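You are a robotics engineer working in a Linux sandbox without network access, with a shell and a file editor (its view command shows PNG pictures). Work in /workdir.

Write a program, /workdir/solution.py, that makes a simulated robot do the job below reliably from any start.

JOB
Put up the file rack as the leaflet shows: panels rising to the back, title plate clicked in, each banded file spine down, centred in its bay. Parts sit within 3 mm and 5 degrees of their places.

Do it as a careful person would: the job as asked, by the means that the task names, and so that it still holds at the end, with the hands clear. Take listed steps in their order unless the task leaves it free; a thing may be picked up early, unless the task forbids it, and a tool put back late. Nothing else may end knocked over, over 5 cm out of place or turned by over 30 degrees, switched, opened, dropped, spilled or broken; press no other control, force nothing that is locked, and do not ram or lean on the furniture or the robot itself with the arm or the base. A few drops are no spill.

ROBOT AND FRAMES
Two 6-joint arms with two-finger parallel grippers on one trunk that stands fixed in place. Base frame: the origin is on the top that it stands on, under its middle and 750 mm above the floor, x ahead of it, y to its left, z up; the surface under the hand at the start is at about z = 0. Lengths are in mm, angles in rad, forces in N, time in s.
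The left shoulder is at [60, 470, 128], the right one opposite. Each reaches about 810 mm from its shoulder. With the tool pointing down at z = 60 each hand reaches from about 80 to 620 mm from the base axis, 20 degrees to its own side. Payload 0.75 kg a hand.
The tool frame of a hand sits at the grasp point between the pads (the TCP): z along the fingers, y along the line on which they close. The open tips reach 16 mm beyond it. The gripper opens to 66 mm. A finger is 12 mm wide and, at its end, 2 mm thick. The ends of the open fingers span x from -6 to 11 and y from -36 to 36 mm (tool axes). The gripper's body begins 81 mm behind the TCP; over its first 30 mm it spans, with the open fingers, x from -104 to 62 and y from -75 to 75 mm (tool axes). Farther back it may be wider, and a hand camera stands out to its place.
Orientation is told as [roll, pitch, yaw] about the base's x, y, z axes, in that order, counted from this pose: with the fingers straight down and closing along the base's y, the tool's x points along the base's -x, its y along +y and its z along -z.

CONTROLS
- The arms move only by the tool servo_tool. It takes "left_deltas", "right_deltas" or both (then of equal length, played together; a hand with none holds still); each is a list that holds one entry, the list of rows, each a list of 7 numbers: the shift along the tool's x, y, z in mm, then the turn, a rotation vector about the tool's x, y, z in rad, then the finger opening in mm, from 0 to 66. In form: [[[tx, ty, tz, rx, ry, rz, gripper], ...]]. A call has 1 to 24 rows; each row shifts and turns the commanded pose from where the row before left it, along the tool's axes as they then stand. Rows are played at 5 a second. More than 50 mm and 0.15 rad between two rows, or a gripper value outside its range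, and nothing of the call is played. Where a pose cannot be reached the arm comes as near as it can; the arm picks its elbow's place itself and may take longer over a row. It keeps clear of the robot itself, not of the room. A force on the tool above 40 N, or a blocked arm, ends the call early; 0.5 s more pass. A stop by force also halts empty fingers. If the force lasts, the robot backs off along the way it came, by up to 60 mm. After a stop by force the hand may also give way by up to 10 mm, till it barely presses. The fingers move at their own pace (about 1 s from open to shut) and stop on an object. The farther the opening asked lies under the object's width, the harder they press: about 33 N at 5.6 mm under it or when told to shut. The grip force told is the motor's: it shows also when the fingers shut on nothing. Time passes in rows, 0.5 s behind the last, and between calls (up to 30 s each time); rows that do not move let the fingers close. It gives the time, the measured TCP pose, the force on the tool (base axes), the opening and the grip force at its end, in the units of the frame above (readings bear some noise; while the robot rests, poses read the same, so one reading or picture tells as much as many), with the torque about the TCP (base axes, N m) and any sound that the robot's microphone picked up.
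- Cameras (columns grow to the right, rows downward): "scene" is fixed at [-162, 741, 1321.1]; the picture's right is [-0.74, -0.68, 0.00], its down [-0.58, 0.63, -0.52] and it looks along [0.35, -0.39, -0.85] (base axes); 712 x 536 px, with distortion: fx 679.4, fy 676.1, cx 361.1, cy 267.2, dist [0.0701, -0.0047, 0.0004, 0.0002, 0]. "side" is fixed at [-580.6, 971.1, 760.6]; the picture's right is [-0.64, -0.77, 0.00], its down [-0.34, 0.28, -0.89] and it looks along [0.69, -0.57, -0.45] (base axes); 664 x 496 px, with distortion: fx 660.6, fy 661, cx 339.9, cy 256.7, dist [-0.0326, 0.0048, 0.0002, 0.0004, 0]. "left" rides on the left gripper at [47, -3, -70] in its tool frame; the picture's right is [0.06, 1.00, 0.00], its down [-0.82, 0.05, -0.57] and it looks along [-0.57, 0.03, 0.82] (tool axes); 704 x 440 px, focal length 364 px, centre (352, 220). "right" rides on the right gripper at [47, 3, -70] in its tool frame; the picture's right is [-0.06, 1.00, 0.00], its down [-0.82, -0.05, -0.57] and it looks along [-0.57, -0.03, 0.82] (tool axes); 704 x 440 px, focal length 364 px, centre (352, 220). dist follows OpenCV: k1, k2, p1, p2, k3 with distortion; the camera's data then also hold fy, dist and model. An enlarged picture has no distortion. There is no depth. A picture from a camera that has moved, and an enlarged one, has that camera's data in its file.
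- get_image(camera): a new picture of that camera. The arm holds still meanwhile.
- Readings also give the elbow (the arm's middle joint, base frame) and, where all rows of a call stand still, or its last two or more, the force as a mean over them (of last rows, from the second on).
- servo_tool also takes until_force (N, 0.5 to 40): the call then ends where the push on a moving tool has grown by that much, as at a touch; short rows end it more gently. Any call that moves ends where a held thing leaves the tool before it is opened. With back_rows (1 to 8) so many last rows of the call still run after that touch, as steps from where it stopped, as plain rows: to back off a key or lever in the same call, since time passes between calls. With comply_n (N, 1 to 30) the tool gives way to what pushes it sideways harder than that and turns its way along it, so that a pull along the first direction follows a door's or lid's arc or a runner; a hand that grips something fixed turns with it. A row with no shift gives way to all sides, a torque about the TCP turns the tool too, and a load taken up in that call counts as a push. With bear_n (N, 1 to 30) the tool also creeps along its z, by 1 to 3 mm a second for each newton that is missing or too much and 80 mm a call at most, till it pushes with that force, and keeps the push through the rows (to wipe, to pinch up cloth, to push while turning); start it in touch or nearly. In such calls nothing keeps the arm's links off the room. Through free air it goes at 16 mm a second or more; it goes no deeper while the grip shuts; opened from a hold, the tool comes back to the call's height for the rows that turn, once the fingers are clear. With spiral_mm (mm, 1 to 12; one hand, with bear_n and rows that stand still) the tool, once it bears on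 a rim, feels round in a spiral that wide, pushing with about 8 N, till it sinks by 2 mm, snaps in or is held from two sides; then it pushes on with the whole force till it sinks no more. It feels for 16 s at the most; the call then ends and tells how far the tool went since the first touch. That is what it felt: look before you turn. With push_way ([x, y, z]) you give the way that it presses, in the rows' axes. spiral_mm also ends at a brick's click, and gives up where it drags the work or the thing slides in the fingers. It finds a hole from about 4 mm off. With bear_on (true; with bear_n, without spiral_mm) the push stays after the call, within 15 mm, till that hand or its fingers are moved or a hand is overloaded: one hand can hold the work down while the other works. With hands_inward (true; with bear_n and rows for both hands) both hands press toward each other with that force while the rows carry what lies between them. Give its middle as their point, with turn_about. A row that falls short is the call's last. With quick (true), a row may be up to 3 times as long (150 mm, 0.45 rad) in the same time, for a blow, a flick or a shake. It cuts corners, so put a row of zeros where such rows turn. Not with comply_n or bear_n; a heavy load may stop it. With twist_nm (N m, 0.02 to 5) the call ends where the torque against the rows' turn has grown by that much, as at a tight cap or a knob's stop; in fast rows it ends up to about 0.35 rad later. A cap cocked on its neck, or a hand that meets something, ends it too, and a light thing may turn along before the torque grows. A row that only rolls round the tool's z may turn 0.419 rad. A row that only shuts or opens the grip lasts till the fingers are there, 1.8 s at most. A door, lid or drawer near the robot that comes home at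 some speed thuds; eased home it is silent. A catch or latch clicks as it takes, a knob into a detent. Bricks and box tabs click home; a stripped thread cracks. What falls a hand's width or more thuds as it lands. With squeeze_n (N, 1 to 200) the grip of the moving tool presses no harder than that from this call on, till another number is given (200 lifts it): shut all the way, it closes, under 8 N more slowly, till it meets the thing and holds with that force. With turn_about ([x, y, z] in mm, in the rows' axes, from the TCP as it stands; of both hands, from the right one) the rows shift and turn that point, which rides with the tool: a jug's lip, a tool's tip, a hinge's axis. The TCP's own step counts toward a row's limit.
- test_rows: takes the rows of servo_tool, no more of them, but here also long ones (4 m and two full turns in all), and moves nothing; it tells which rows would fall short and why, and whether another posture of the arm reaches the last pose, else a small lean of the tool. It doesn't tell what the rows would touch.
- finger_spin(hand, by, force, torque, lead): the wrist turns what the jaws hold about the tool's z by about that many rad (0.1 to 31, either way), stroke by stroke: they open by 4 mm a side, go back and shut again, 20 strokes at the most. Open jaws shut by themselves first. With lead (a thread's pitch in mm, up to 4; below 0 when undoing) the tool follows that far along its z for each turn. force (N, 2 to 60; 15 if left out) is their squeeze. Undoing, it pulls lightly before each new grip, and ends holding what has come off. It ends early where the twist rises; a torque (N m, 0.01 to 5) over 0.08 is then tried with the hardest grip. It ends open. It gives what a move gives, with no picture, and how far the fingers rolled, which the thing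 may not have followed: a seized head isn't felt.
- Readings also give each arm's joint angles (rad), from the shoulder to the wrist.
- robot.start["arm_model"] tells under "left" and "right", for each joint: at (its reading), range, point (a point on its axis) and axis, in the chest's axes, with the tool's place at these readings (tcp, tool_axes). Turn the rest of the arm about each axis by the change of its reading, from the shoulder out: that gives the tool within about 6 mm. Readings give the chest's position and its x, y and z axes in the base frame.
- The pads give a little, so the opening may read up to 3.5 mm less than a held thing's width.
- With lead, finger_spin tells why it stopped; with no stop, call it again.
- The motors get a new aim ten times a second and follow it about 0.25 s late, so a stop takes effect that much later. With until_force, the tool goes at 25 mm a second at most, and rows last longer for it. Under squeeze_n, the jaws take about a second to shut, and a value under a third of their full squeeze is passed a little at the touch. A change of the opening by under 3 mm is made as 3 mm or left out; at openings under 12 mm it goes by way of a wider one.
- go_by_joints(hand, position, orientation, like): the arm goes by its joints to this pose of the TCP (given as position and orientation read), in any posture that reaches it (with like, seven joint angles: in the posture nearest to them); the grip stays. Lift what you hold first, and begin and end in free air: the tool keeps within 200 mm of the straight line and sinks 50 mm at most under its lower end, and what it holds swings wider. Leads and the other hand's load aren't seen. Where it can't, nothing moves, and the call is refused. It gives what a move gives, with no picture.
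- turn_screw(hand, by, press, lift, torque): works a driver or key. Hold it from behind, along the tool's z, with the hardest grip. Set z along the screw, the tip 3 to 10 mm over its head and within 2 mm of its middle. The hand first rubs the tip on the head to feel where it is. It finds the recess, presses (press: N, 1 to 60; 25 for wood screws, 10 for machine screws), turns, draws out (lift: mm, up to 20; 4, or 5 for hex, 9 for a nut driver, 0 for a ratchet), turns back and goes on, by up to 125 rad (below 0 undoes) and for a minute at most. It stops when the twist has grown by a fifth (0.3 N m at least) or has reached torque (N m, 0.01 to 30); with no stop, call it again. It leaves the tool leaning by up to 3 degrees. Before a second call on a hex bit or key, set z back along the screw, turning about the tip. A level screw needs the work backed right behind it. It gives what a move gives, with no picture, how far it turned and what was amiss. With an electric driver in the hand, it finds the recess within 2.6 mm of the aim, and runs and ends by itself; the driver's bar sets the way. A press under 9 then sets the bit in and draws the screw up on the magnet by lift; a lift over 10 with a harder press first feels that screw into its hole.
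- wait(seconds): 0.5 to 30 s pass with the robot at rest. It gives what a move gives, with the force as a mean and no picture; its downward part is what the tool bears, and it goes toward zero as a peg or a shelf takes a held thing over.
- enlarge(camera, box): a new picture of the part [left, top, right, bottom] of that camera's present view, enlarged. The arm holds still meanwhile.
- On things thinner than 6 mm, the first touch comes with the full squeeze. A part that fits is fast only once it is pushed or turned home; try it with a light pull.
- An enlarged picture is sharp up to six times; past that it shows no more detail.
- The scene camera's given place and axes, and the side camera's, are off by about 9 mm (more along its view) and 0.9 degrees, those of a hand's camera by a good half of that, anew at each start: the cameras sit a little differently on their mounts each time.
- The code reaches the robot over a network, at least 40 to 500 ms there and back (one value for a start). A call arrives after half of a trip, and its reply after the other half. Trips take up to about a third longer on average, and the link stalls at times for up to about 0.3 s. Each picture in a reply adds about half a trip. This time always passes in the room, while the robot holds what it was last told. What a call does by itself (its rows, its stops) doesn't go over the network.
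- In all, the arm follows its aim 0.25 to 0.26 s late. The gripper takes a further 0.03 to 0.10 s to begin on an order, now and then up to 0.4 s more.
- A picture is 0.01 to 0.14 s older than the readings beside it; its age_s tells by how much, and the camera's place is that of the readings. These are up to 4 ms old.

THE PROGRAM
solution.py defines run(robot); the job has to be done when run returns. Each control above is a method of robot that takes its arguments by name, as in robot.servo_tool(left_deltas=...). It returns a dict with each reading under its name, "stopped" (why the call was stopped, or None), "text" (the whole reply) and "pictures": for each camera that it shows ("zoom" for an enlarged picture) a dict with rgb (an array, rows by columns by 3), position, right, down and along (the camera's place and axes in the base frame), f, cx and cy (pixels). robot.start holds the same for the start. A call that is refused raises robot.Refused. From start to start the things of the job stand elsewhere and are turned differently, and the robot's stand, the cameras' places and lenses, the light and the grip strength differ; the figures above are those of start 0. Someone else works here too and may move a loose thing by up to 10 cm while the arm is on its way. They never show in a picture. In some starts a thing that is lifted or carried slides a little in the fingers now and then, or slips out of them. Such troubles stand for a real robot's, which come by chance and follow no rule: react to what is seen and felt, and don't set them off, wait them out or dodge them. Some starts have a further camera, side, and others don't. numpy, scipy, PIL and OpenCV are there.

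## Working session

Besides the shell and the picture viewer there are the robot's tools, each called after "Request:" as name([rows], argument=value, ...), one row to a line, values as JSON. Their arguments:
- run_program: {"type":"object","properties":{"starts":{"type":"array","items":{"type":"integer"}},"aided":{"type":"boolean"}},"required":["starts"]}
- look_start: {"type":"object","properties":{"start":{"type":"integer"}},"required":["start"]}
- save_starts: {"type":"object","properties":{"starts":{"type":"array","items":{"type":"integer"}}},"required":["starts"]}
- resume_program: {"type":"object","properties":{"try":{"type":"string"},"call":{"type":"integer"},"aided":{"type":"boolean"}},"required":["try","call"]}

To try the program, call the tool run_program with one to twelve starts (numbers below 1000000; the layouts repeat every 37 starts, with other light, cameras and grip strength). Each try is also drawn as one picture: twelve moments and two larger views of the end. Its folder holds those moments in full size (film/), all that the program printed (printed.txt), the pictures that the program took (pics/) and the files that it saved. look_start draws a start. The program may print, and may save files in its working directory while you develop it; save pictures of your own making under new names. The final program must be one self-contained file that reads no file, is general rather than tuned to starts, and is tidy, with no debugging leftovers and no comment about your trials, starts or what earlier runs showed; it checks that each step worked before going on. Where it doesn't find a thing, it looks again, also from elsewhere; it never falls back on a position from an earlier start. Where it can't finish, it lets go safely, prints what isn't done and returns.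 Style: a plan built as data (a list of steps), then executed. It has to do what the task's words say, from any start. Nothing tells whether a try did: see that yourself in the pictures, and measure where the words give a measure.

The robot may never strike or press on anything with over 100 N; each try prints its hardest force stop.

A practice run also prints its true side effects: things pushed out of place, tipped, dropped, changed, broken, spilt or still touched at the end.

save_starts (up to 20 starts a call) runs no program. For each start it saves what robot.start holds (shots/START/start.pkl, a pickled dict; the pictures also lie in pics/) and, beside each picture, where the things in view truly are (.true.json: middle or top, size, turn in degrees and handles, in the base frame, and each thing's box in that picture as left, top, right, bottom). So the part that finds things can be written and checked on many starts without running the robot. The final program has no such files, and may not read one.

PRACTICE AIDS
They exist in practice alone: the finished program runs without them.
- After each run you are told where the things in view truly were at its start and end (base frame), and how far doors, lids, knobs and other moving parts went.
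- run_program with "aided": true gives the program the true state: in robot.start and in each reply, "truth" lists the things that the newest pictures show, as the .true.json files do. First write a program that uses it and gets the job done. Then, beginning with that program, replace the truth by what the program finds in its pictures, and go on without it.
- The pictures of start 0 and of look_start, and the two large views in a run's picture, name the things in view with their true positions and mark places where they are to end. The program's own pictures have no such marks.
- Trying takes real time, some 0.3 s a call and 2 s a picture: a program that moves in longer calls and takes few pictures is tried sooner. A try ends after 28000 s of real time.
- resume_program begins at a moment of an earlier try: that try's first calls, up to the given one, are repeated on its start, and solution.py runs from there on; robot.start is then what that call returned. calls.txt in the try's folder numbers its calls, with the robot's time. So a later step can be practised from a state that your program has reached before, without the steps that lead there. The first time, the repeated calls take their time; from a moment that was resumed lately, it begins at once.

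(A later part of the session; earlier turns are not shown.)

```bash
cd /workdir; cat shots/11/pics/000_scene.true.json | python3 -c "
import json,sys
for t in json.load(sys.stdin)['things']: print(t)"; cat > mont.py <<'E'
import sys
from PIL import Image, ImageDraw
def mont(files,out,cols=3,w=660,labels=None):
    ims=[Image.open(f).convert('RGB') for f in files]
    ims=[i.resize((w,int(i.height*w/i.width)),Image.LANCZOS) for i in ims]
    h=max(i.height for i in ims); rows=(len(ims)+cols-1)//cols
    M=Image.new('RGB',(w*cols,h*rows))
    for k,i in enumerate(ims):
        ImageDraw.Draw(i).text((3,3),labels[k] if labels else files[k][-32:],fill=(255,255,0))
        M.paste(i,((k%cols)*w,(k//cols)*h))
    M.save(out)
if __name__=='__main__':
    mont(sys.argv[4:],sys.argv[1],int(sys.argv[2]),int(sys.argv[3]))
E
python3 mont.py m.png 3 660 shots/{3,11,14,17,26,43}/pics/000_scene.png
```

```text
{'name': 'slotted rack base', 'centre': [320.0, 10.0, 14.0], 'size': [240.0, 240.0, 28.0], 'yaw': -90.0, 'tilt': 0, 'foot_top_z': [0.0, 28.0], 'box': [302, 245, 431, 349]}
{'name': 'lowest rack panel', 'centre': [345.0, 286.0, 50.0], 'size': [6.0, 150.0, 90.0], 'yaw': -90.0, 'tilt': 0, 'foot_top_z': [5.0, 95.0], 'box': [433, 318, 471, 371]}
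{'name': 'low rack panel', 'centre': [345.0, 418.0, 60.0], 'size': [6.0, 150.0, 110.0], 'yaw': -90.0, 'tilt': 0, 'foot_top_z': [5.0, 115.0], 'box': [481, 340, 521, 402]}
{'name': 'medium rack panel', 'centre': [345.0, 242.0, 70.0], 'size': [6.0, 150.0, 130.0], 'yaw': -90.0, 'tilt': 0, 'foot_top_z': [5.0, 135.0], 'box': [417, 298, 458, 361]}
{'name': 'tall rack panel', 'centre': [345.0, 374.0, 80.0], 'size': [6.0, 150.0, 150.0], 'yaw': -90.0, 'tilt': 0, 'foot_top_z': [5.0, 155.0], 'box': [464, 320, 507, 391]}
{'name': 'tallest rack panel', 'centre': [345.0, 336.0, 90.0], 'size': [6.0, 150.0, 170.0], 'yaw': -90.0, 'tilt': 4, 'foot_top_z': [5.0, 175.0], 'box': [449, 307, 496, 381]}
{'name': 'blue banded file', 'centre': [416.0, -311.0, 126.0], 'size': [18.0, 360.0, 235.0], 'yaw': -71.0, 'tilt': 0, 'foot_top_z': [8.0, 243.0], 'box': [204, 153, 277, 269]}
{'name': 'orange banded file', 'centre': [381.0, -209.0, 126.0], 'size': [18.0, 360.0, 235.0], 'yaw': -71.0, 'tilt': 0, 'foot_top_z': [8.0, 243.0], 'box': [247, 161, 316, 288]}
{'name': 'purple banded file', 'centre': [434.0, -362.0, 126.0], 'size': [18.0, 360.0, 235.0], 'yaw': -71.0, 'tilt': 0, 'foot_top_z': [8.0, 243.0], 'box': [183, 148, 258, 262]}
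{'name': 'yellow banded file', 'centre': [399.0, -260.0, 126.0], 'size': [18.0, 360.0, 235.0], 'yaw': -71.0, 'tilt': 0, 'foot_top_z': [8.0, 243.0], 'box': [225, 156, 295, 280]}
{'name': 'title plate', 'centre': [220.0, 330.0, 25.0], 'size': [70.0, 6.0, 34.0], 'yaw': -90.0, 'tilt': 0, 'foot_top_z': [8.0, 42.0], 'box': [489, 322, 508, 338]}
{'name': 'panel holder', 'centre': [315.0, 330.0, 10.0], 'size': [210.0, 240.0, 20.0], 'yaw': -90.0, 'tilt': 0, 'foot_top_z': [0.0, 20.0], 'box': [408, 304, 536, 416]}
{'name': 'file rack leaflet', 'centre': [558.0, 298.0, 133.0], 'size': [420.0, 193.0, 265.0], 'yaw': -89.0, 'tilt': 0, 'foot_top_z': [0.0, 265.0], 'box': [304, 317, 506, 508]}
{'name': 'folder stand', 'centre': [408.0, -286.0, 25.0], 'size': [210.0, 260.0, 50.0], 'yaw': -71.0, 'tilt': 0, 'foot_top_z': [0.0, 50.0], 'box': [275, 229, 315, 294]}
{'name': 'document envelope', 'centre': [694.0, -34.0, 186.0], 'size': [228.0, 24.0, 365.0], 'yaw': -88.0, 'tilt': 0, 'foot_top_z': [3.0, 368.0], 'box': [192, 252, 282, 310]}
{'name': 'document envelope', 'centre': [718.0, -33.0, 181.0], 'size': [232.0, 22.0, 355.0], 'yaw': -88.0, 'tilt': 0, 'foot_top_z': [3.0, 358.0], 'box': [183, 262, 271, 316]}
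```

View /workdir/m.png

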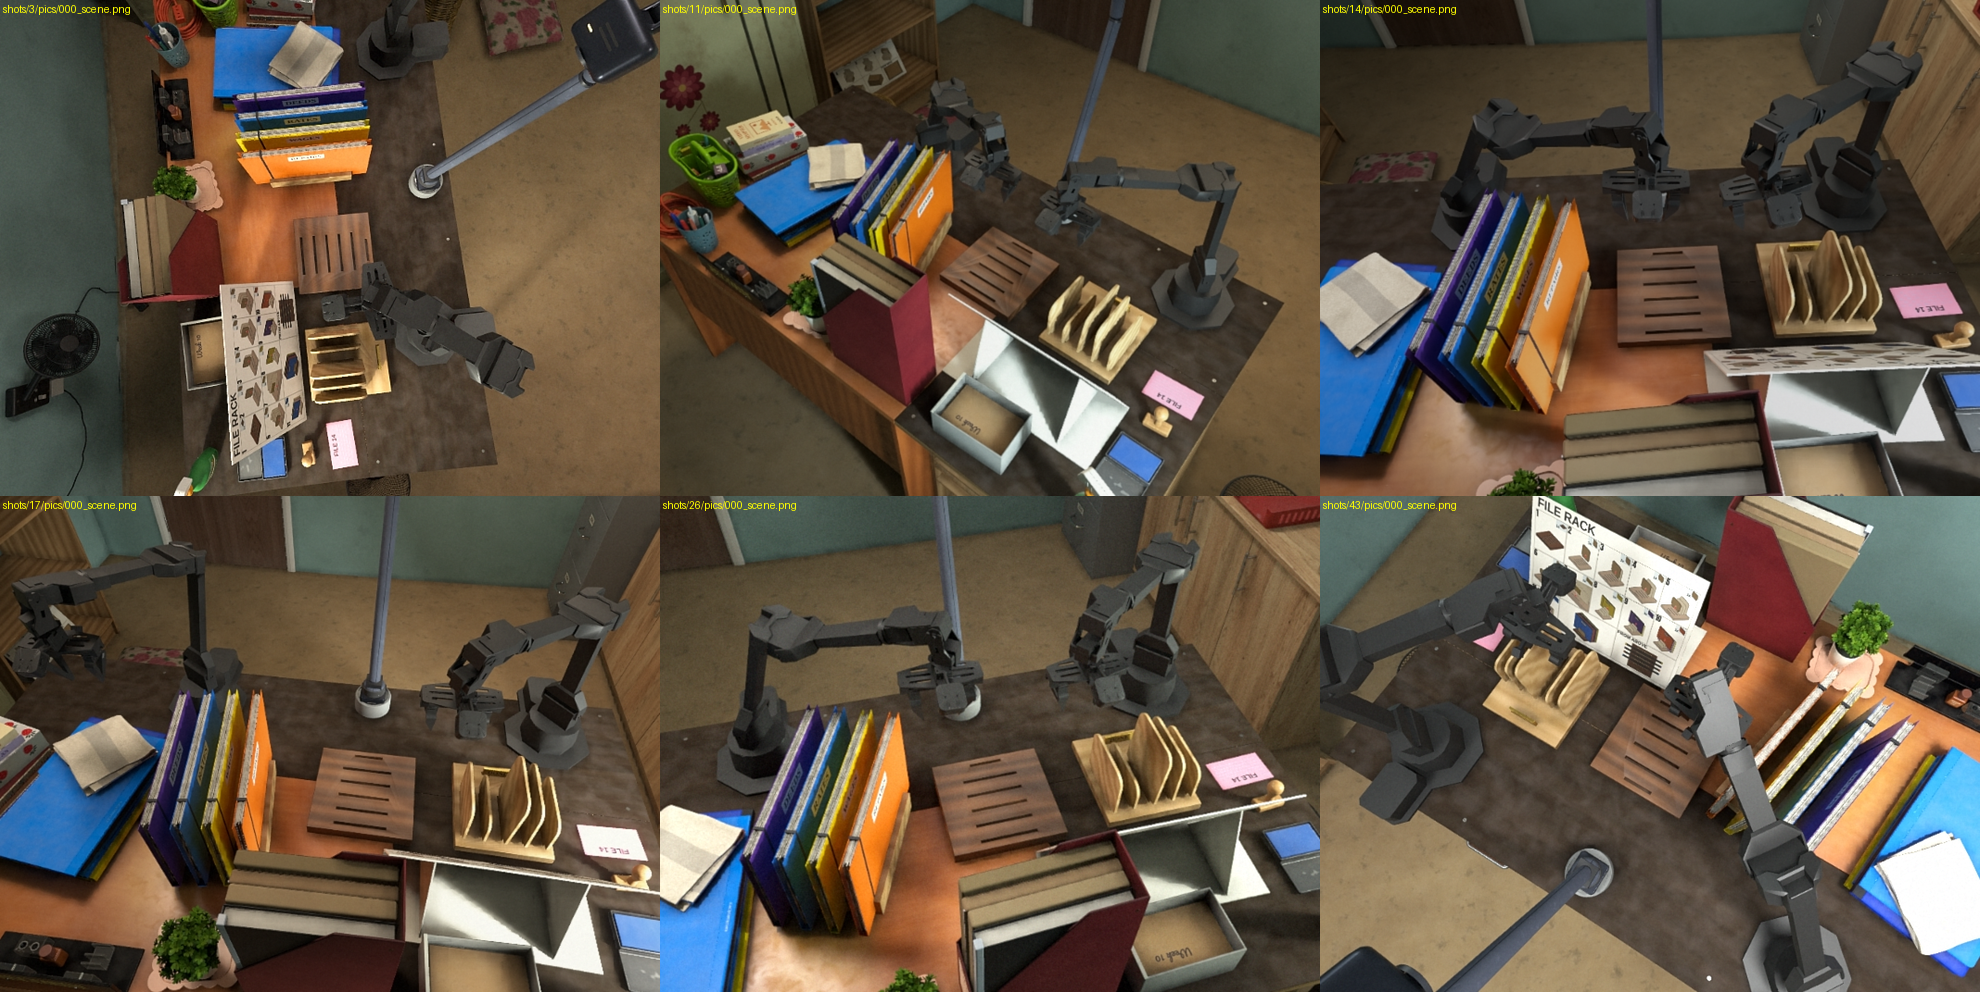

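```bash
cd /workdir; cat > lib0.py <<'E'
import numpy as np, pickle, time
from scipy.spatial.transform import Rotation as Rot
R0=np.diag([-1.,1,-1])
def rmat(o): return Rot.from_euler('xyz',o).as_matrix()@R0
def rpy(R): return Rot.from_matrix(R@R0).as_euler('xyz')
def pose(r,h): return np.array(r[h+'_position'],float), rmat(r[h+'_orientation'])
def rows_to(p0,Ra,p1,Rb,g,mm=40,rad=0.14):
    w=Rot.from_matrix(Ra.T@Rb).as_rotvec()
    n=max(1,int(np.ceil(max(np.linalg.norm(p1-p0)/mm,np.linalg.norm(w)/rad))))
    rows=[];R=Ra
    for i in range(n):
        rows.append([*(R.T@(p1-p0)/n),*(w/n),g]); R=R@Rot.from_rotvec(w/n).as_matrix()
    return [[float(x) for x in r] for r in rows]
def show(r,h):
    print('t',r['time'],h,r[h+'_position'],np.round(np.degrees(r[h+'_orientation']),1),'F',r[h+'_force'],'T',r[h+'_ft_torque'],'gap',r[h+'_finger_gap'],r[h+'_gripper_force'],'q',r[h+'_joint angles'],r['stopped'],list(r.get('pictures',{})))
E
cat lib0.py > solution.py; cat >> solution.py <<'E'
def run(robot):
    r=robot.start
    print([k for k in r], dir(robot))
    z=robot.enlarge(camera='side',box=[40,170,290,370]); print(z['text'])
    z=robot.enlarge(camera='scene',box=[50,165,300,410])
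    log=[]
    p,R=pose(r,'left')
    def go(p1,o,g=66):
        nonlocal p,R,r
        p1=np.array(p1,float);R1=rmat(np.radians(o))
        rows=rows_to(p,R,p1,R1,g)
        for i in range(0,len(rows),24):
            r=robot.servo_tool(left_deltas=[rows[i:i+24]])
        print('cmd',p1,o); show(r,'left')
        p,R=p1,R1
        return r
    r=go([300,480,330],[0,-25,0]); print(r['text']); print([k for k in r])
    z=robot.get_image(camera='left'); print(z['text']);print([k for k in z])
    z=robot.enlarge(camera='left',box=[200,100,500,400])
    r=go([300,380,330],[0,-25,0])
    z=robot.get_image(camera='left')
    r=go([300,530,300],[0,25,0])
    z=robot.get_image(camera='left')
    r=go([270,178,200],[0,25,0])
    z=robot.get_image(camera='left')
    r=go([270,178,350],[0,25,0])
    z=robot.get_image(camera='left')
    r=go([300,0,400],[0,25,0])
    z=robot.get_image(camera='left')
    for i in range(3):
        r=robot.servo_tool(left_deltas=[[[0,0,0,0,0,0,66]]]); show(r,'left')
E
```

```text
(no output)
```

Request:
run_program(starts=[0], aided=true)

```text
start 0: the program ran to its end; ended at 16 s after 18 calls; force stops 0; side effects: none; picture: runs/004_start0/film.png
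truly, at the start (base frame, mm): slotted rack base middle [317.0, 178.0, 14.0], turned -89.0 degrees; lowest rack panel middle [345.0, 486.0, 50.0], turned -90.0 degrees; low rack panel middle [345.0, 618.0, 60.0], turned -90.0 degrees; medium rack panel middle [345.0, 442.0, 70.0], turned -90.0 degrees; tall rack panel middle [345.0, 574.0, 80.0], turned -90.0 degrees; tallest rack panel middle [345.0, 536.0, 90.0], turned -90.0 degrees; blue banded file middle [373.0, -121.0, 126.0], turned -80.0 degrees; orange banded file middle [354.0, -15.0, 126.0], turned -80.0 degrees; purple banded file middle [383.0, -174.0, 126.0], turned -80.0 degrees; yellow banded file middle [363.0, -68.0, 126.0], turned -80.0 degrees; title plate middle [220.0, 530.0, 25.0], turned -90.0 degrees; dusting cloth middle [333.0, -418.0, 83.0], its own corners [[461.0, -401.0, 75.0], [450.0, -387.0, 80.0], [452.0, -384.0, 86.0], [452.0, -410.0, 91.0]], 27% lying open; black-spined folder cover middle [411.0, -442.0, 63.0], turned to -0.0 degrees (shut 0.0, open 182.0); sky-blue folder cover middle [433.0, -441.0, 71.0], turned to -0.0 degrees (shut 0.0, open 182.0); video adapter box flap middle [319.0, -672.0, 118.0], turned to 0.0 degrees (shut 0.0, open 165.0); sky-blue folder middle [439.0, -428.0, 68.0], turned -98.0 degrees
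truly, at the end (base frame, mm): slotted rack base middle [317.0, 178.0, 14.0], turned -89.0 degrees; lowest rack panel middle [345.0, 486.0, 50.0], turned -90.0 degrees; low rack panel middle [345.0, 618.0, 60.0], turned -90.0 degrees; medium rack panel middle [345.0, 442.0, 70.0], turned -90.0 degrees; tall rack panel middle [345.0, 574.0, 80.0], turned -90.0 degrees; tallest rack panel middle [345.0, 536.0, 90.0], turned -90.0 degrees; blue banded file middle [373.0, -121.0, 126.0], turned -80.0 degrees; orange banded file middle [354.0, -15.0, 126.0], turned -80.0 degrees; purple banded file middle [383.0, -174.0, 126.0], turned -80.0 degrees; yellow banded file middle [363.0, -68.0, 126.0], turned -80.0 degrees; title plate middle [220.0, 530.0, 25.0], turned -90.0 degrees; dusting cloth middle [333.0, -418.0, 83.0], its own corners [[461.0, -401.0, 75.0], [450.0, -387.0, 80.0], [452.0, -384.0, 86.0], [452.0, -410.0, 91.0]], 27% lying open; black-spined folder cover middle [411.0, -442.0, 63.0], turned to -0.0 degrees (shut 0.0, open 182.0); sky-blue folder cover middle [433.0, -441.0, 71.0], turned to -0.0 degrees (shut 0.0, open 182.0); video adapter box flap middle [319.0, -672.0, 118.0], turned to 0.0 degrees (shut 0.0, open 165.0); sky-blue folder middle [439.0, -428.0, 68.0], turned -98.0 degrees
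truly, parts that move: black-spined folder cover turns from 0 (shut) to 182 (open) degrees: -0 at the start, -0 to -0 on the way, -0 at the end; sky-blue folder cover turns from 0 (shut) to 182 (open) degrees: -0 at the start, -0 to -0 on the way, -0 at the end; video adapter box flap turns from 0 (shut) to 165 (open) degrees: 0 at the start, 0 to 0 on the way, 0 at the end
 -0.616, 0.0, 1.833, 0.019, 1.499, -0.049]
left_elbow: [-65.1, 463.0, 407.0]
right_position: [300.8, -470.2, 326.3]
right_orientation: [-0.002, 0.007, -0.003]
right_force: [-1.5, 0.2, -1.0]
right_ft_torque: [0.03, 0.03, 0.02]
right_finger_gap: 66.0
right_gripper_force: 0.1
right_joint angles: [0.002, -0.335, 0.0, 1.583, -0.002, 1.901, 0.003]
right_elbow: [18.0, -470.0, 430.9]
left joints allow a turn about the tool's z of: [2.967, -3.142]
chest position: [0.1, 0.0, 128.1]
chest axes: [[1.0, 0.0, 0.0], [0.0, 1.0, 0.0], [0.0, 0.0, 1.0]]
['stopped', 'text', 'time', 'left_position', 'left_orientation', 'left_force', 'left_ft_torque', 'left_finger_gap', 'left_gripper_force', 'left_joint angles', 'left_elbow', 'right_position', 'right_orientation', 'right_force', 'right_ft_torque', 'right_finger_gap', 'right_gripper_force', 'right_joint angles', 'right_elbow', "left joints allow a turn about the tool's z of", 'chest position', 'chest axes', 'truth', 'pictures']
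taken
['stopped', 'text', 'taken', 'truth', 'pictures']
cmd [300. 380. 330.] [0, -25, 0]
t 4.0 left [295.4, 382.4, 328.6] [ -0.5 -25.    0.3] F [-3.1, 2.9, -6.5] T [-0.07, -0.05, -0.08] gap 66.0 0.1 q [0.52, -0.564, 0.0, 1.808, -0.206, 1.513, 0.494] None []
cmd [300. 530. 300.] [0, 25, 0]
t 6.4 left [299.2, 527.9, 300.9] [-0.8 24.6 -0.4] F [-6.6, -2.0, -5.2] T [-0.04, -0.13, 0.01] gap 66.0 0.1 q [-0.183, -0.091, 0.0, 1.492, -0.079, 2.162, -0.22] None []
cmd [270. 178. 200.] [0, 25, 0]
t 9.4 left [269.8, 184.1, 200.2] [ 0.6 24.8  0.3] F [-4.8, 5.3, -3.0] T [0.14, 0.06, -0.09] gap 66.0 0.0 q [0.775, 0.182, 0.0, 1.494, 0.3, 1.784, 0.792] None []
cmd [270. 178. 350.] [0, 25, 0]
t 11.2 left [269.4, 179.7, 323.2] [ 0.3 24.6  0.2] F [-6.0, 8.5, -7.3] T [-0.08, -0.12, 0.05] gap 66.0 0.0 q [0.782, 0.241, 0.0, 0.991, 0.367, 2.194, 0.958] None []
cmd [300.   0. 400.] [0, 25, 0]
t 12.4 left [269.9, 175.7, 324.2] [ 0.1 24.3  0.3] F [-7.4, 7.0, -7.5] T [-0.03, -0.15, 0.0] gap 66.0 0.1 q [0.789, 0.255, 0.0, 0.965, 0.37, 2.196, 0.97] None []
t 13.6 left [270.0, 175.5, 324.4] [ 0.1 24.3  0.3] F [-6.7, 7.0, -6.3] T [-0.1, -0.13, 0.03] gap 66.0 0.0 q [0.789, 0.255, 0.0, 0.965, 0.37, 2.196, 0.97] None []
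t 14.6 left [270.0, 175.4, 324.6] [ 0.1 24.2  0.3] F [-5.6, 7.0, -6.4] T [-0.07, -0.09, 0.05] gap 66.0 0.0 q [0.789, 0.255, 0.0, 0.963, 0.37, 2.196, 0.97] None []
t 15.4 left [270.0, 175.3, 324.6] [ 0.  24.2  0.3] F [-5.5, 6.8, -5.4] T [-0.06, -0.11, 0.05] gap 66.0 0.1 q [0.791, 0.255, 0.0, 0.963, 0.37, 2.196, 0.97] None []
```

```bash
cd /workdir; ls -R runs/004_start0 | head -60; cat runs/004_start0/calls.txt | cut -c1-200; head -30 runs/004_start0/printed.txt
```

```text
runs/004_start0:
calls.txt
film
film.png
pics
printed.txt
solution.py

runs/004_start0/film:
00_0s.png
01_0s.png
02_6s.png
03_6s.png
04_6s.png
05_6s.png
06_12s.png
07_12s.png
08_12s.png
09_12s.png
10_16s.png
11_16s.png

runs/004_start0/pics:
000_left.json
000_left.png
000_right.json
000_right.png
000_scene.json
000_scene.png
000_side.json
000_side.png
001_zoom.json
001_zoom.png
002_zoom.json
002_zoom.png
004_left.json
004_left.png
005_zoom.json
005_zoom.png
007_left.json
007_left.png
010_left.json
010_left.png
012_left.json
012_left.png
014_left.json
014_left.png
017_left.json
017_left.png
1 0.1 s enlarge
2 0.5 s enlarge
3 2.1 s servo_tool
4 2.2 s get_image
5 2.6 s enlarge
6 4.0 s servo_tool
7 4.2 s get_image
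8 6.4 s servo_tool
9 6.6 s get_image
10 9.4 s servo_tool
11 9.6 s get_image
12 11.2 s servo_tool
13 11.4 s get_image
14 12.4 s servo_tool
15 12.6 s get_image
16 13.6 s servo_tool
17 14.6 s servo_tool
18 15.4 s servo_tool
['stopped', 'text', 'time', 'left_position', 'left_orientation', 'left_force', 'left_ft_torque', 'left_finger_gap', 'left_gripper_force', 'left_joint angles', 'left_elbow', 'right_position', 'right_orientation', 'right_force', 'right_ft_torque', 'right_finger_gap', 'right_gripper_force', 'right_joint angles', 'right_elbow', 'chest position', 'chest axes', 'truth', 'pictures', 'arm_model'] ['Refused', '__class__', '__delattr__', '__dict__', '__dir__', '__doc__', '__eq__', '__firstlineno__', '__format__', '__ge__', '__getattr__', '__getattribute__', '__getstate__', '__gt__', '__hash__', '__init__', '__init_subclass__', '__le__', '__lt__', '__module__', '__ne__', '__new__', '__reduce__', '__reduce_ex__', '__repr__', '__setattr__', '__sizeof__', '__static_attributes__', '__str__', '__subclasshook__', '__weakref__', '_answer', '_n', 'start']
2.47 times; it has an f, cx and cy of its own
cmd [300. 480. 330.] [0, -25, 0]
t 2.1 left [298.9, 478.4, 329.4] [  0.1 -24.4   0. ] F [3.5, 1.0, 5.2] T [0.02, 0.1, -0.01] gap 66.0 0.1 q [-0.052, -0.616, 0.0, 1.833, 0.019, 1.499, -0.049] None []
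time: 2.1
left_position: [298.9, 478.4, 329.4]
left_orientation: [0.002, -0.426, 0.0]
left_force: [3.5, 1.0, 5.2]
left_ft_torque: [0.02, 0.1, -0.01]
left_finger_gap: 66.0
left_gripper_force: 0.1
left_joint angles: [-0.052, -0.616, 0.0, 1.833, 0.019, 1.499, -0.049]
left_elbow: [-65.1, 463.0, 407.0]
right_position: [300.8, -470.2, 326.3]
right_orientation: [-0.002, 0.007, -0.003]
right_force: [-1.5, 0.2, -1.0]
right_ft_torque: [0.03, 0.03, 0.02]
right_finger_gap: 66.0
right_gripper_force: 0.1
right_joint angles: [0.002, -0.335, 0.0, 1.583, -0.002, 1.901, 0.003]
right_elbow: [18.0, -470.0, 430.9]
left joints allow a turn about the tool's z of: [2.967, -3.142]
chest position: [0.1, 0.0, 128.1]
chest axes: [[1.0, 0.0, 0.0], [0.0, 1.0, 0.0], [0.0, 0.0, 1.0]]
['stopped', 'text', 'time', 'left_position', 'left_orientation', 'left_force', 'left_ft_torque', 'left_finger_gap', 'left_gripper_force', 'left_joint angles', 'left_elbow', 'right_position', 'right_orientation', 'right_force', 'right_ft_torque', 'right_finger_gap', 'right_gripper_force', 'right_joint angles', 'right_elbow', "left joints allow a turn about the tool's z of", 'chest position', 'chest axes', 'truth', 'pictures']
taken
['stopped', 'text', 'taken', 'truth', 'pictures']
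cmd [300. 380. 330.] [0, -25, 0]
t 4.0 left [295.4, 382.4, 328.6] [ -0.5 -25.    0.3] F [-3.1, 2.9, -6.5] T [-0.07, -0.05, -0.08] gap 66.0 0.1 q [0.52, -0.564, 0.0, 1.808, -0.206, 1.513, 0.494] None []
cmd [300. 530. 300.] [0, 25, 0]
```

View /workdir/runs/004_start0/film.png

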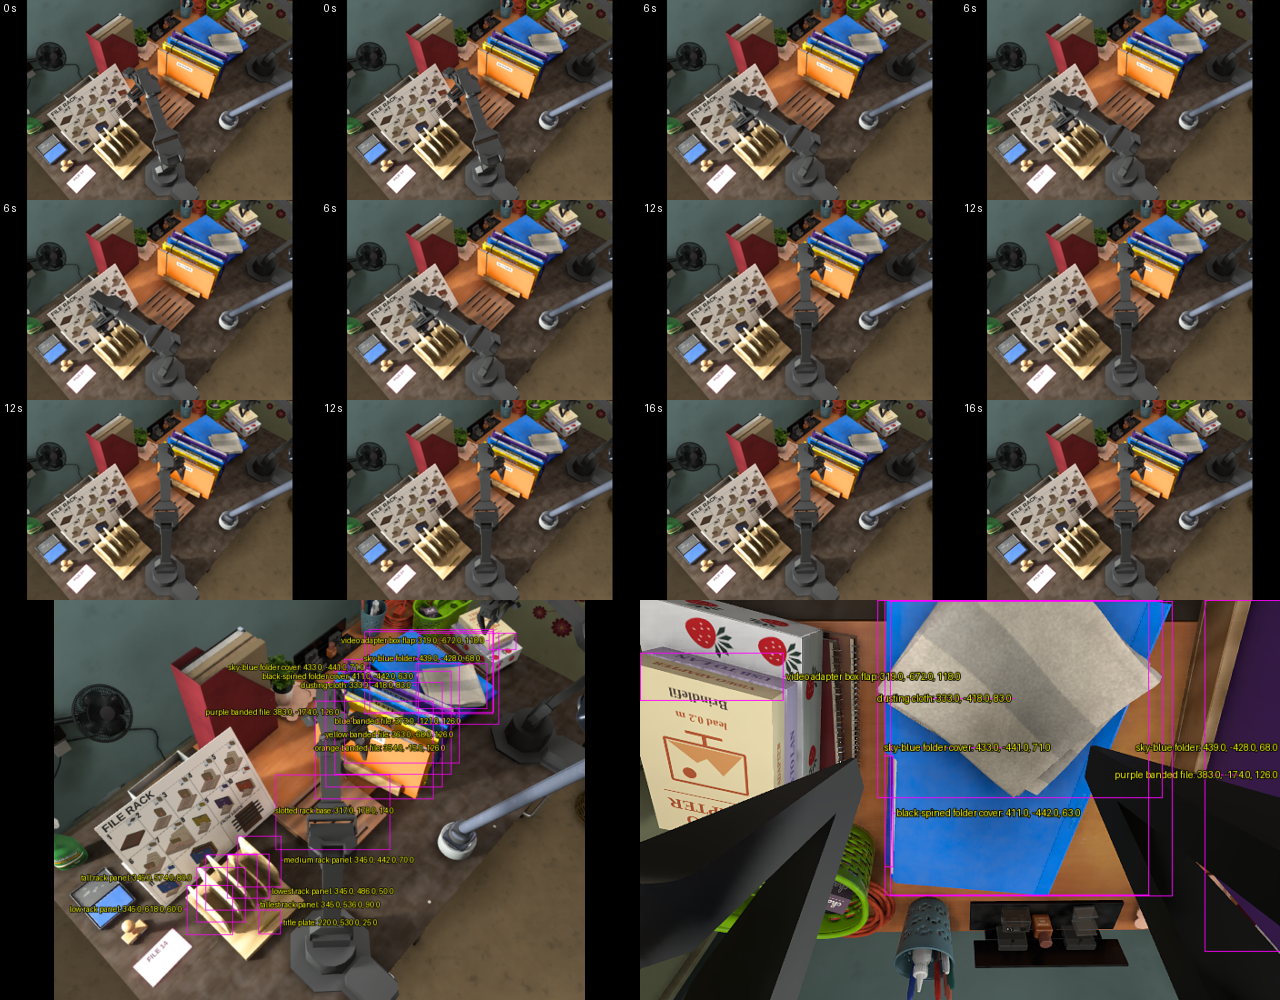

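```bash
cd /workdir; P=runs/004_start0/pics; python3 mont.py m.png 3 660 $P/{004,007,010,012,014}_left.png $P/005_zoom.png; python3 -c "
from PIL import Image
for n in ['001','002','005']: print(Image.open('$P/%s_zoom.png'%n).size)"; cat $P/005_zoom.json $P/002_zoom.json
```

```text
(664, 498)
(712, 539)
(704, 440)
{"position": [227.1, 475.7, 374.0], "right": [-0.0582, 0.998, -0.0252], "down": [0.504, 0.0513, 0.8621], "along": [0.8617, 0.0375, -0.506], "f": 533.7, "cx": 354.9, "cy": 176.0, "age_s": 0.026}{"position": [-162.0, 741.0, 1321.1], "right": [-0.7359, -0.6771, 0.0], "down": [-0.5767, 0.6268, -0.524], "along": [0.3548, -0.3856, -0.8517], "f": 1491.4, "cx": 759.4, "cy": 225.0, "age_s": 0.08}
```

View /workdir/m.png

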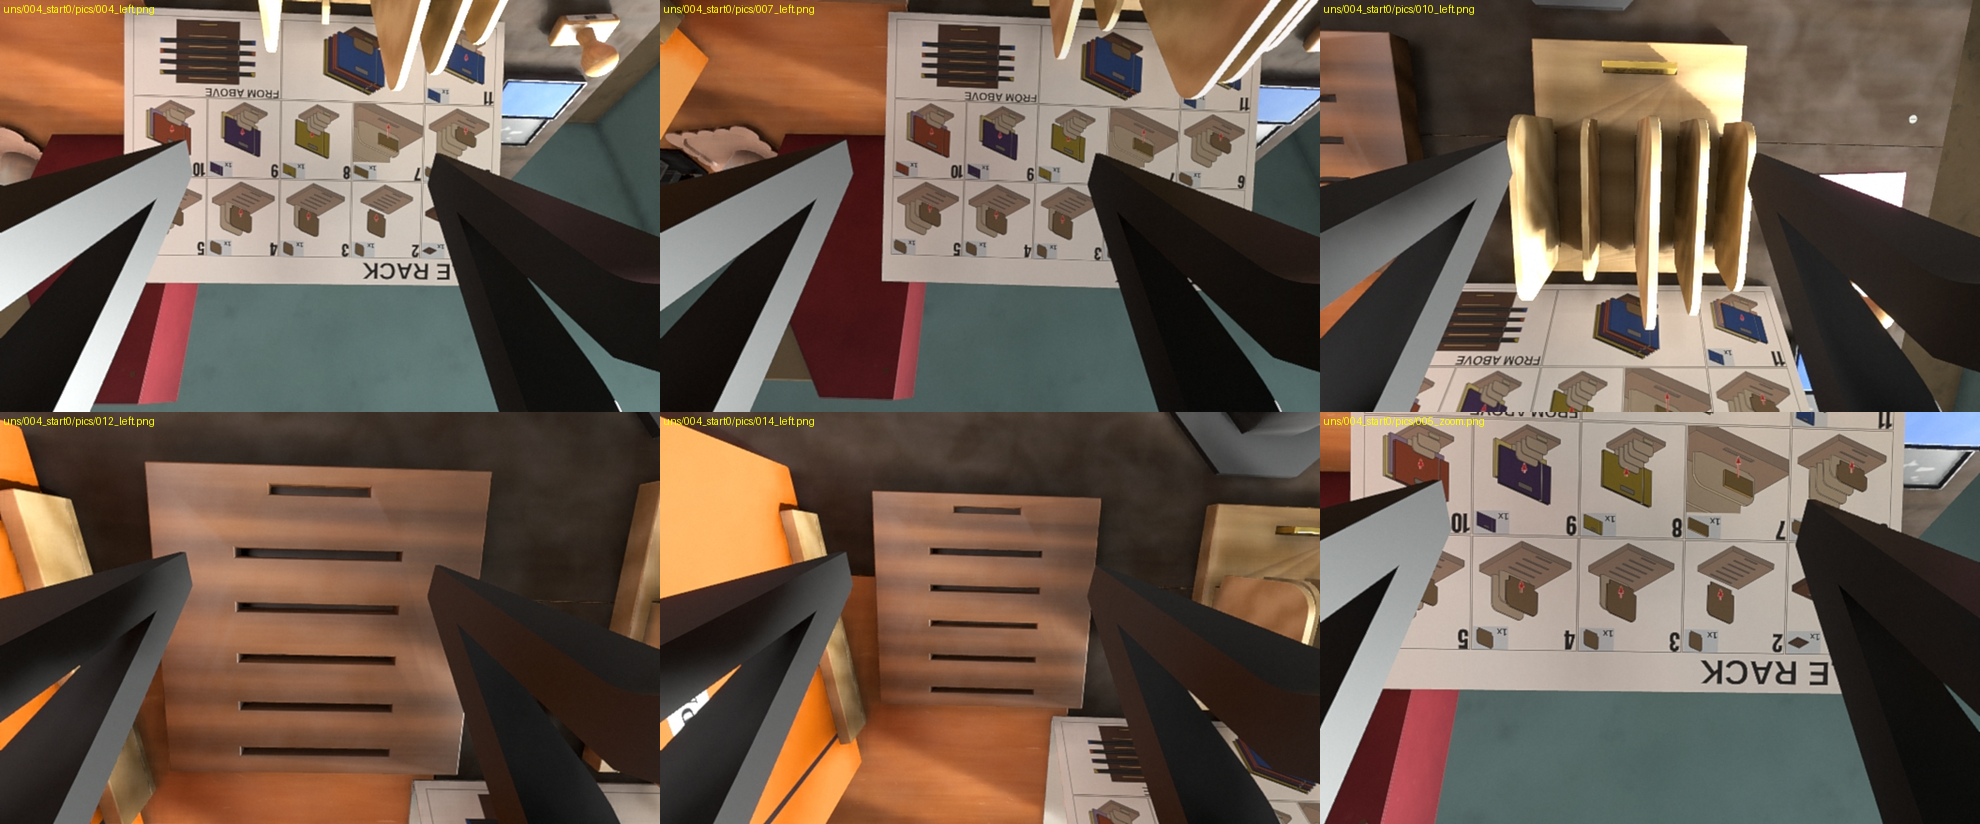

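View /workdir/runs/004_start0/pics/002_zoom.png

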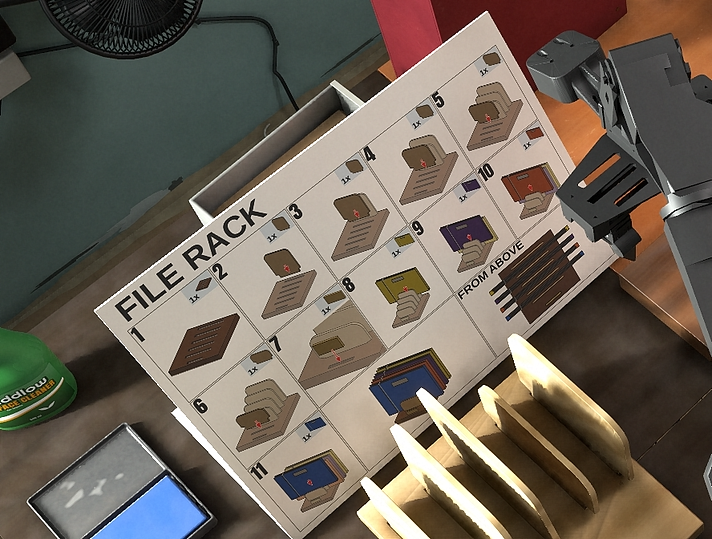

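```bash
cd /workdir; cat > cams.py <<'E'
import numpy as np, json, cv2, pickle, glob, os
from PIL import Image
def load(f):
    c=json.load(open(f.replace('.png','.json'))); c['rgb']=np.array(Image.open(f).convert('RGB'))
    for k in ['position','right','down','along']: c[k]=np.array(c[k],float)
    return c
def proj(c,P):
    P=np.atleast_2d(np.array(P,float))-c['position']
    z=P@c['along']; x=P@c['right']/z; y=P@c['down']/z
    if 'dist' in c:
        k1,k2,p1,p2,k3=c['dist']; r=x*x+y*y; s=1+k1*r+k2*r*r+k3*r**3
        x,y=x*s+2*p1*x*y+p2*(r+2*x*x), y*s+p1*(r+2*y*y)+2*p2*x*y
    return np.c_[c['f']*x+c['cx'],c.get('fy',c['f'])*y+c['cy']]
def truth(s):
    T={}
    for f in glob.glob(f'shots/{s}/pics/*.true.json'):
        for t in json.load(open(f))['things']: T[t['name']]=t
    return T
STARTS=sorted(int(x) for x in os.listdir('shots') if os.path.exists(f'shots/{x}/start.pkl'))
E
cat > t.py <<'E'
from cams import *
tiles=[]
for s in STARTS:
    T=truth(s); y=T['title plate']['centre'][1]-50
    c=load(f'shots/{s}/pics/000_side.png')
    if (c['position'][0]>400): c=load(f'shots/{s}/pics/000_scene.png')
    if (c['position'][0]>400): c=load(f'shots/{s}/pics/000_left.png')
    u,v=np.meshgrid(np.linspace(240,-240,240),np.linspace(300,0,150))
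    P=np.c_[(460+v*0.45).ravel(),(y+u).ravel(),(v*0.89).ravel()]
    uv=proj(c,P).astype(np.float32).reshape(150,240,2)
    t=cv2.remap(c['rgb'],uv[...,0],uv[...,1],cv2.INTER_CUBIC); cv2.putText(t,str(s),(2,14),0,0.5,(255,0,0),2); tiles.append(t)
while len(tiles)%7: tiles.append(tiles[0]*0)
Image.fromarray(np.vstack([np.hstack(tiles[i:i+7]) for i in range(0,len(tiles),7)])).save('m.png')
for s in STARTS:
    c=load(f'shots/{s}/pics/000_side.png'); print(s,c['position'],c['f'],c['rgb'].shape,end=' | ')
E
python3 t.py
```

```text
0 [-580.6  971.1  760.6] 660.6 (496, 664, 3) | 1 [ 77.4 925.8 539.3] 527.2 (496, 664, 3) | 2 [-523.5 1039.8  726.9] 660.6 (496, 664, 3) | 3 [-574.  1484.3  859.4] 660.6 (496, 664, 3) | 4 [-223.1  935.2  461.1] 570.9 (496, 664, 3) | 5 [-419.2  778.6  414.7] 518.7 (496, 664, 3) | 8 [-212.2  875.   613.7] 560.2 (496, 664, 3) | 10 [-267.3  874.1  508.9] 553.9 (496, 664, 3) | 11 [130.3 858.  581.8] 527.9 (496, 664, 3) | 12 [ -25.7  247.  1142.2] 508.1 (496, 664, 3) | 13 [-385.6  757.4  499.1] 542.3 (496, 664, 3) | 14 [  12.    83.9 1070.8] 477.9 (496, 664, 3) | 15 [135.7 975.  603.8] 587.9 (496, 664, 3) | 16 [ -71.2 1362.1  541.2] 660.6 (496, 664, 3) | 17 [ 91.8 798.  614.6] 493.6 (496, 664, 3) | 18 [  -4.  1142.9  695.2] 660.6 (496, 664, 3) | 19 [-133.5  916.8  455.3] 610.3 (496, 664, 3) | 20 [9.0000e-01 1.0056e+03 5.2640e+02] 632.6 (496, 664, 3) | 21 [ -19.2 1031.9  414. ] 618.3 (496, 664, 3) | 22 [-204.6 -690.2  434.8] 514.4 (496, 664, 3) | 23 [-571.2 1409.5  872.8] 660.6 (496, 664, 3) | 24 [-105.9 1222.9  624.7] 660.6 (496, 664, 3) | 25 [-180.9  131.  1496.1] 604.3 (496, 664, 3) | 26 [-331.3 1387.2  879.4] 660.6 (496, 664, 3) | 27 [-121.9 1001.  1017.3] 657.3 (496, 664, 3) | 28 [-461.3 1595.2  750.7] 660.6 (496, 664, 3) | 29 [-306.3 1269.5  570.9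] 660.6 (496, 664, 3) | 30 [-169.8  928.   515. ] 585.1 (496, 664, 3) | 31 [-500.  1085.7  664.4] 660.6 (496, 664, 3) | 32 [-776.7 1277.9  923.1] 660.6 (496, 664, 3) | 33 [-48.7 872.4 550.5] 536.4 (496, 664, 3) | 34 [-245.2  917.5  409.2] 565.4 (496, 664, 3) | 35 [-26.7 997.9 549.3] 592.3 (496, 664, 3) | 36 [ 60.1 864.  465.8] 660.6 (496, 664, 3) | 43 [111.8 869.6 437.7] 647.7 (496, 664, 3) | 44 [ -966.  -1266.9  1405. ] 660.6 (496, 664, 3) | 46 [-288.2 1446.1  786.7] 660.6 (496, 664, 3) | 
```

View /workdir/m.png

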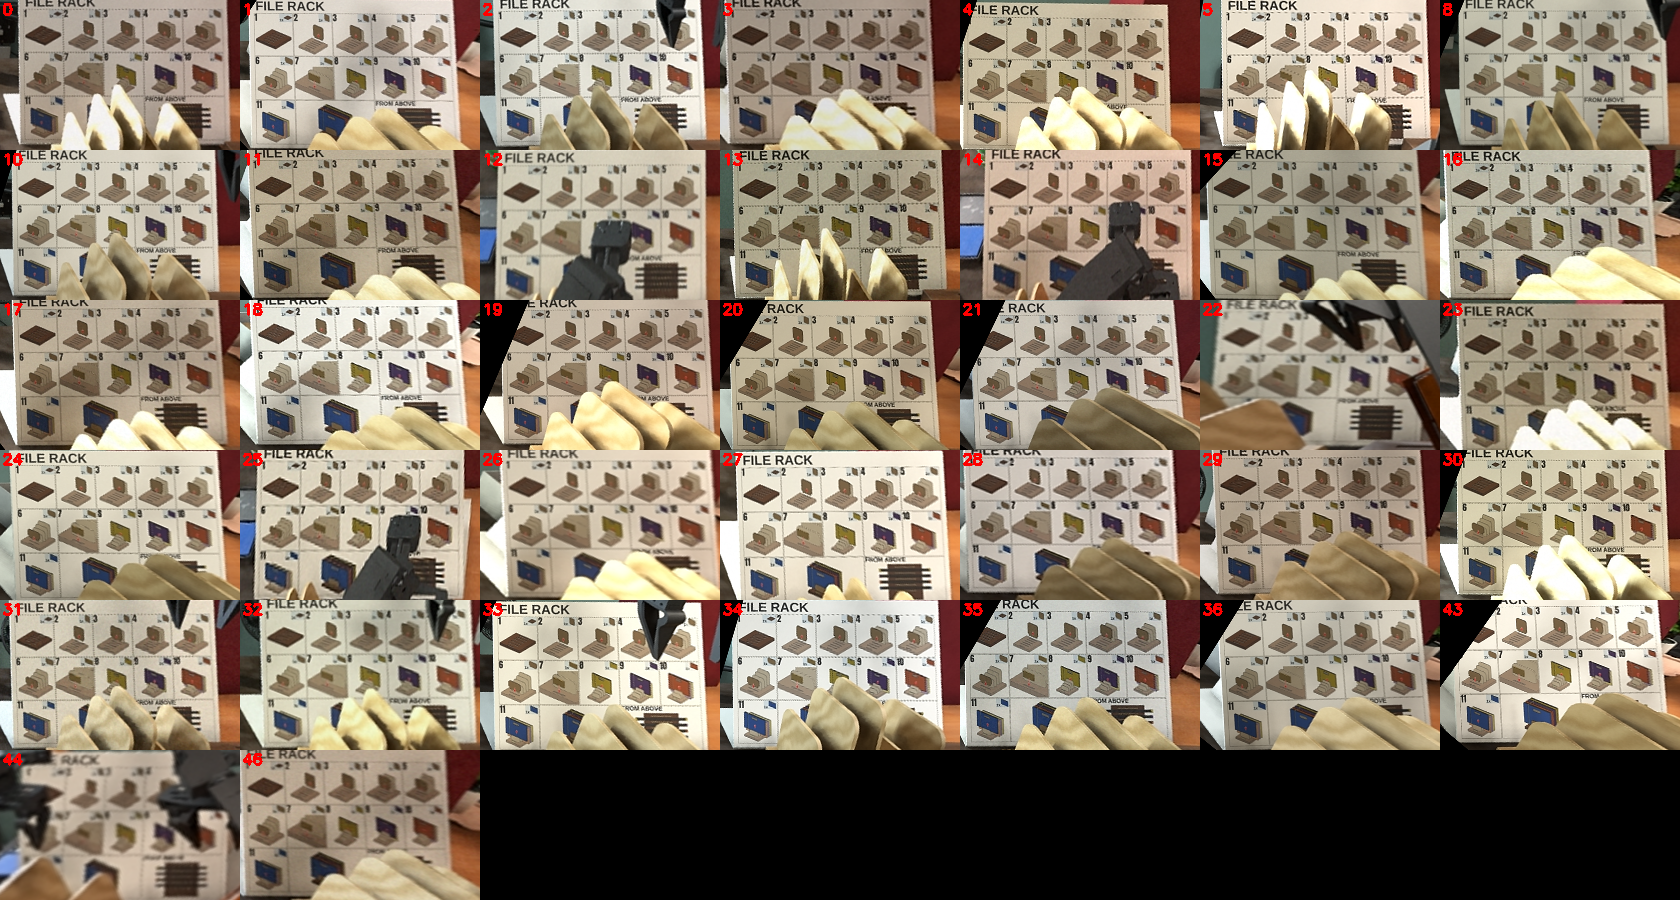

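```bash
cd /workdir; cat >> lib0.py <<'E'
class X:
    """experiment helper"""
    def __init__(s,robot):
        s.robot=robot; s.r=robot.start; s.log=[]; s.cmd={h:pose(s.r,h) for h in ('left','right')}; s.g={h:s.r[h+'_finger_gap'] for h in ('left','right')}; s.n=0
    def call(s,name,**k):
        r=getattr(s.robot,name)(**k); s.n+=1
        if 'time' in r: s.r=r
        s.log.append(dict(n=s.n,name=name,args=k,r={a:b for a,b in r.items() if a!='pictures'},state={a:b for a,b in s.r.items() if a not in('pictures','truth','text')},cmd=dict(s.cmd)))
        return r
    def go(s,h,p1,o=None,g=None,mm=40,rad=0.14,quiet=False,**k):
        p,R=s.cmd[h]; p1=np.array(p1,float); R1=R if o is None else (rmat(np.radians(o)) if np.ndim(o)==1 else o)
        if g is not None: s.g[h]=g
        rows=rows_to(p,R,p1,R1,s.g[h],mm,rad); s.cmd[h]=(p1,R1)
        for i in range(0,len(rows),24):
            r=s.call('servo_tool',**{h+'_deltas':[rows[i:i+24]]},**k)
            if r['stopped']: break
        if not quiet:
            print('#%d cmd'%s.n,np.round(p1,1),np.round(np.degrees(rpy(R1)),1),end=' '); show(r,h)
            ex=[l for l in r['text'].split('\n') if not l.startswith(('left_','right_','time','chest','left joints','right joints'))]
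            if ex: print('    ',ex)
        return r
    def grip(s,h,g,**k): return s.go(h,s.cmd[h][0],g=g,**k)
    def pic(s,c): return s.call('get_image',camera=c)
    def zoom(s,c,b): return s.call('enlarge',camera=c,box=[int(x) for x in b])
    def zoom_at(s,c,P,half):
        cam=s.robot.start['pictures'][c] if not hasattr(s,'cams') else s.cams[c]
        d=np.array(P,float)-cam['position']; z=d@cam['along']; u=cam['f']*(d@cam['right'])/z+cam['cx']; v=cam['f']*(d@cam['down'])/z+cam['cy']; w=cam['f']*half/z
        H,W=cam['rgb'].shape[:2]
        return s.zoom(c,[max(0,u-w),max(0,v-w*.75),min(W,u+w),min(H,v+w*.75)])
    def tr(s,r,*names):
        for t in r.get('truth',[]):
            if any(n in t['name'] for n in names): print('   TRUE',t['name'],t['centre'],t.get('yaw'),t.get('tilt'),t.get('foot_top_z'))
    def save(s): pickle.dump(s.log,open('log.pkl','wb'))
E
cat lib0.py > solution.py; cat >> solution.py <<'E'
def run(robot):
    x=X(robot); L='left'
    x.go(L,[330,400,280],[0,-20,0]); x.pic(L); x.zoom(L,[260,20,450,140]); x.zoom(L,[380,20,570,140]); x.zoom(L,[230,90,470,240])
    x.go(L,[260,530,250],[0,20,0]); x.pic(L); x.zoom(L,[270,20,440,130])
    x.go(L,[200,530,130],[0,0,0]); x.pic(L);x.zoom(L,[200,0,500,190])
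    x.go(L,[260,530,250],[0,0,0])
    x.go(L,[260,210,250],[0,20,0]); x.pic(L)
    for p,o in [([280,210,200],[0,25,0]),([260,210,120],[0,10,0]),([200,210,100],[0,-10,0]),([320,210,150],[0,10,0]),([320,240,200],[0,10,-45]),([320,240,200],[0,15,-90]),([380,240,200],[0,0,-90]),([380,280,170],[0,-15,-90]),([250,280,120],[0,-15,-90]),([250,230,120],[0,0,-90]),([250,230,150],[0,10,0]),([250,200,120],[0,0,90]),([320,200,200],[0,15,90]),([390,200,200],[0,15,90]),([390,200,200],[0,0,90]),([280,210,200],[0,25,0])]:
        x.go(L,p,o); x.pic(L)
        if p[2]<=120 and o[2]==0: x.zoom(L,[250,60,450,185])
    x.go(L,[345,442,230],[0,0,0],g=30); x.pic(L)
    x.go(L,[345,442,120],[0,0,0],mm=20); x.pic(L)
    x.grip(L,0); x.tr(x.pic(L),'medium')
    x.go(L,[345,442,280],[0,0,0],mm=20); x.tr(x.pic(L),'medium')
    x.go(L,[320,210,220],[0,0,-90]); x.tr(x.pic(L),'medium')
    x.zoom_at('side',[320,210,180],150); x.zoom_at('scene',[320,210,180],150)
    x.zoom_at('side',[320,210,300],220); x.zoom_at('scene',[320,210,300],220)
    x.go(L,[320,210,220],[0,0,-140]); x.tr(x.pic(L),'medium')
    x.zoom_at('side',[320,210,180],150); x.zoom_at('side',[320,210,300],220)
    x.go(L,[320,210,220],[0,0,-45]); x.tr(x.pic(L),'medium')
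    x.zoom_at('side',[320,210,180],150); x.zoom_at('side',[320,210,300],220)
    x.zoom_at('side',[370,0,100],260); x.zoom_at('scene',[370,-50,150],260)
    x.save()
E
```

```text
(no output)
```

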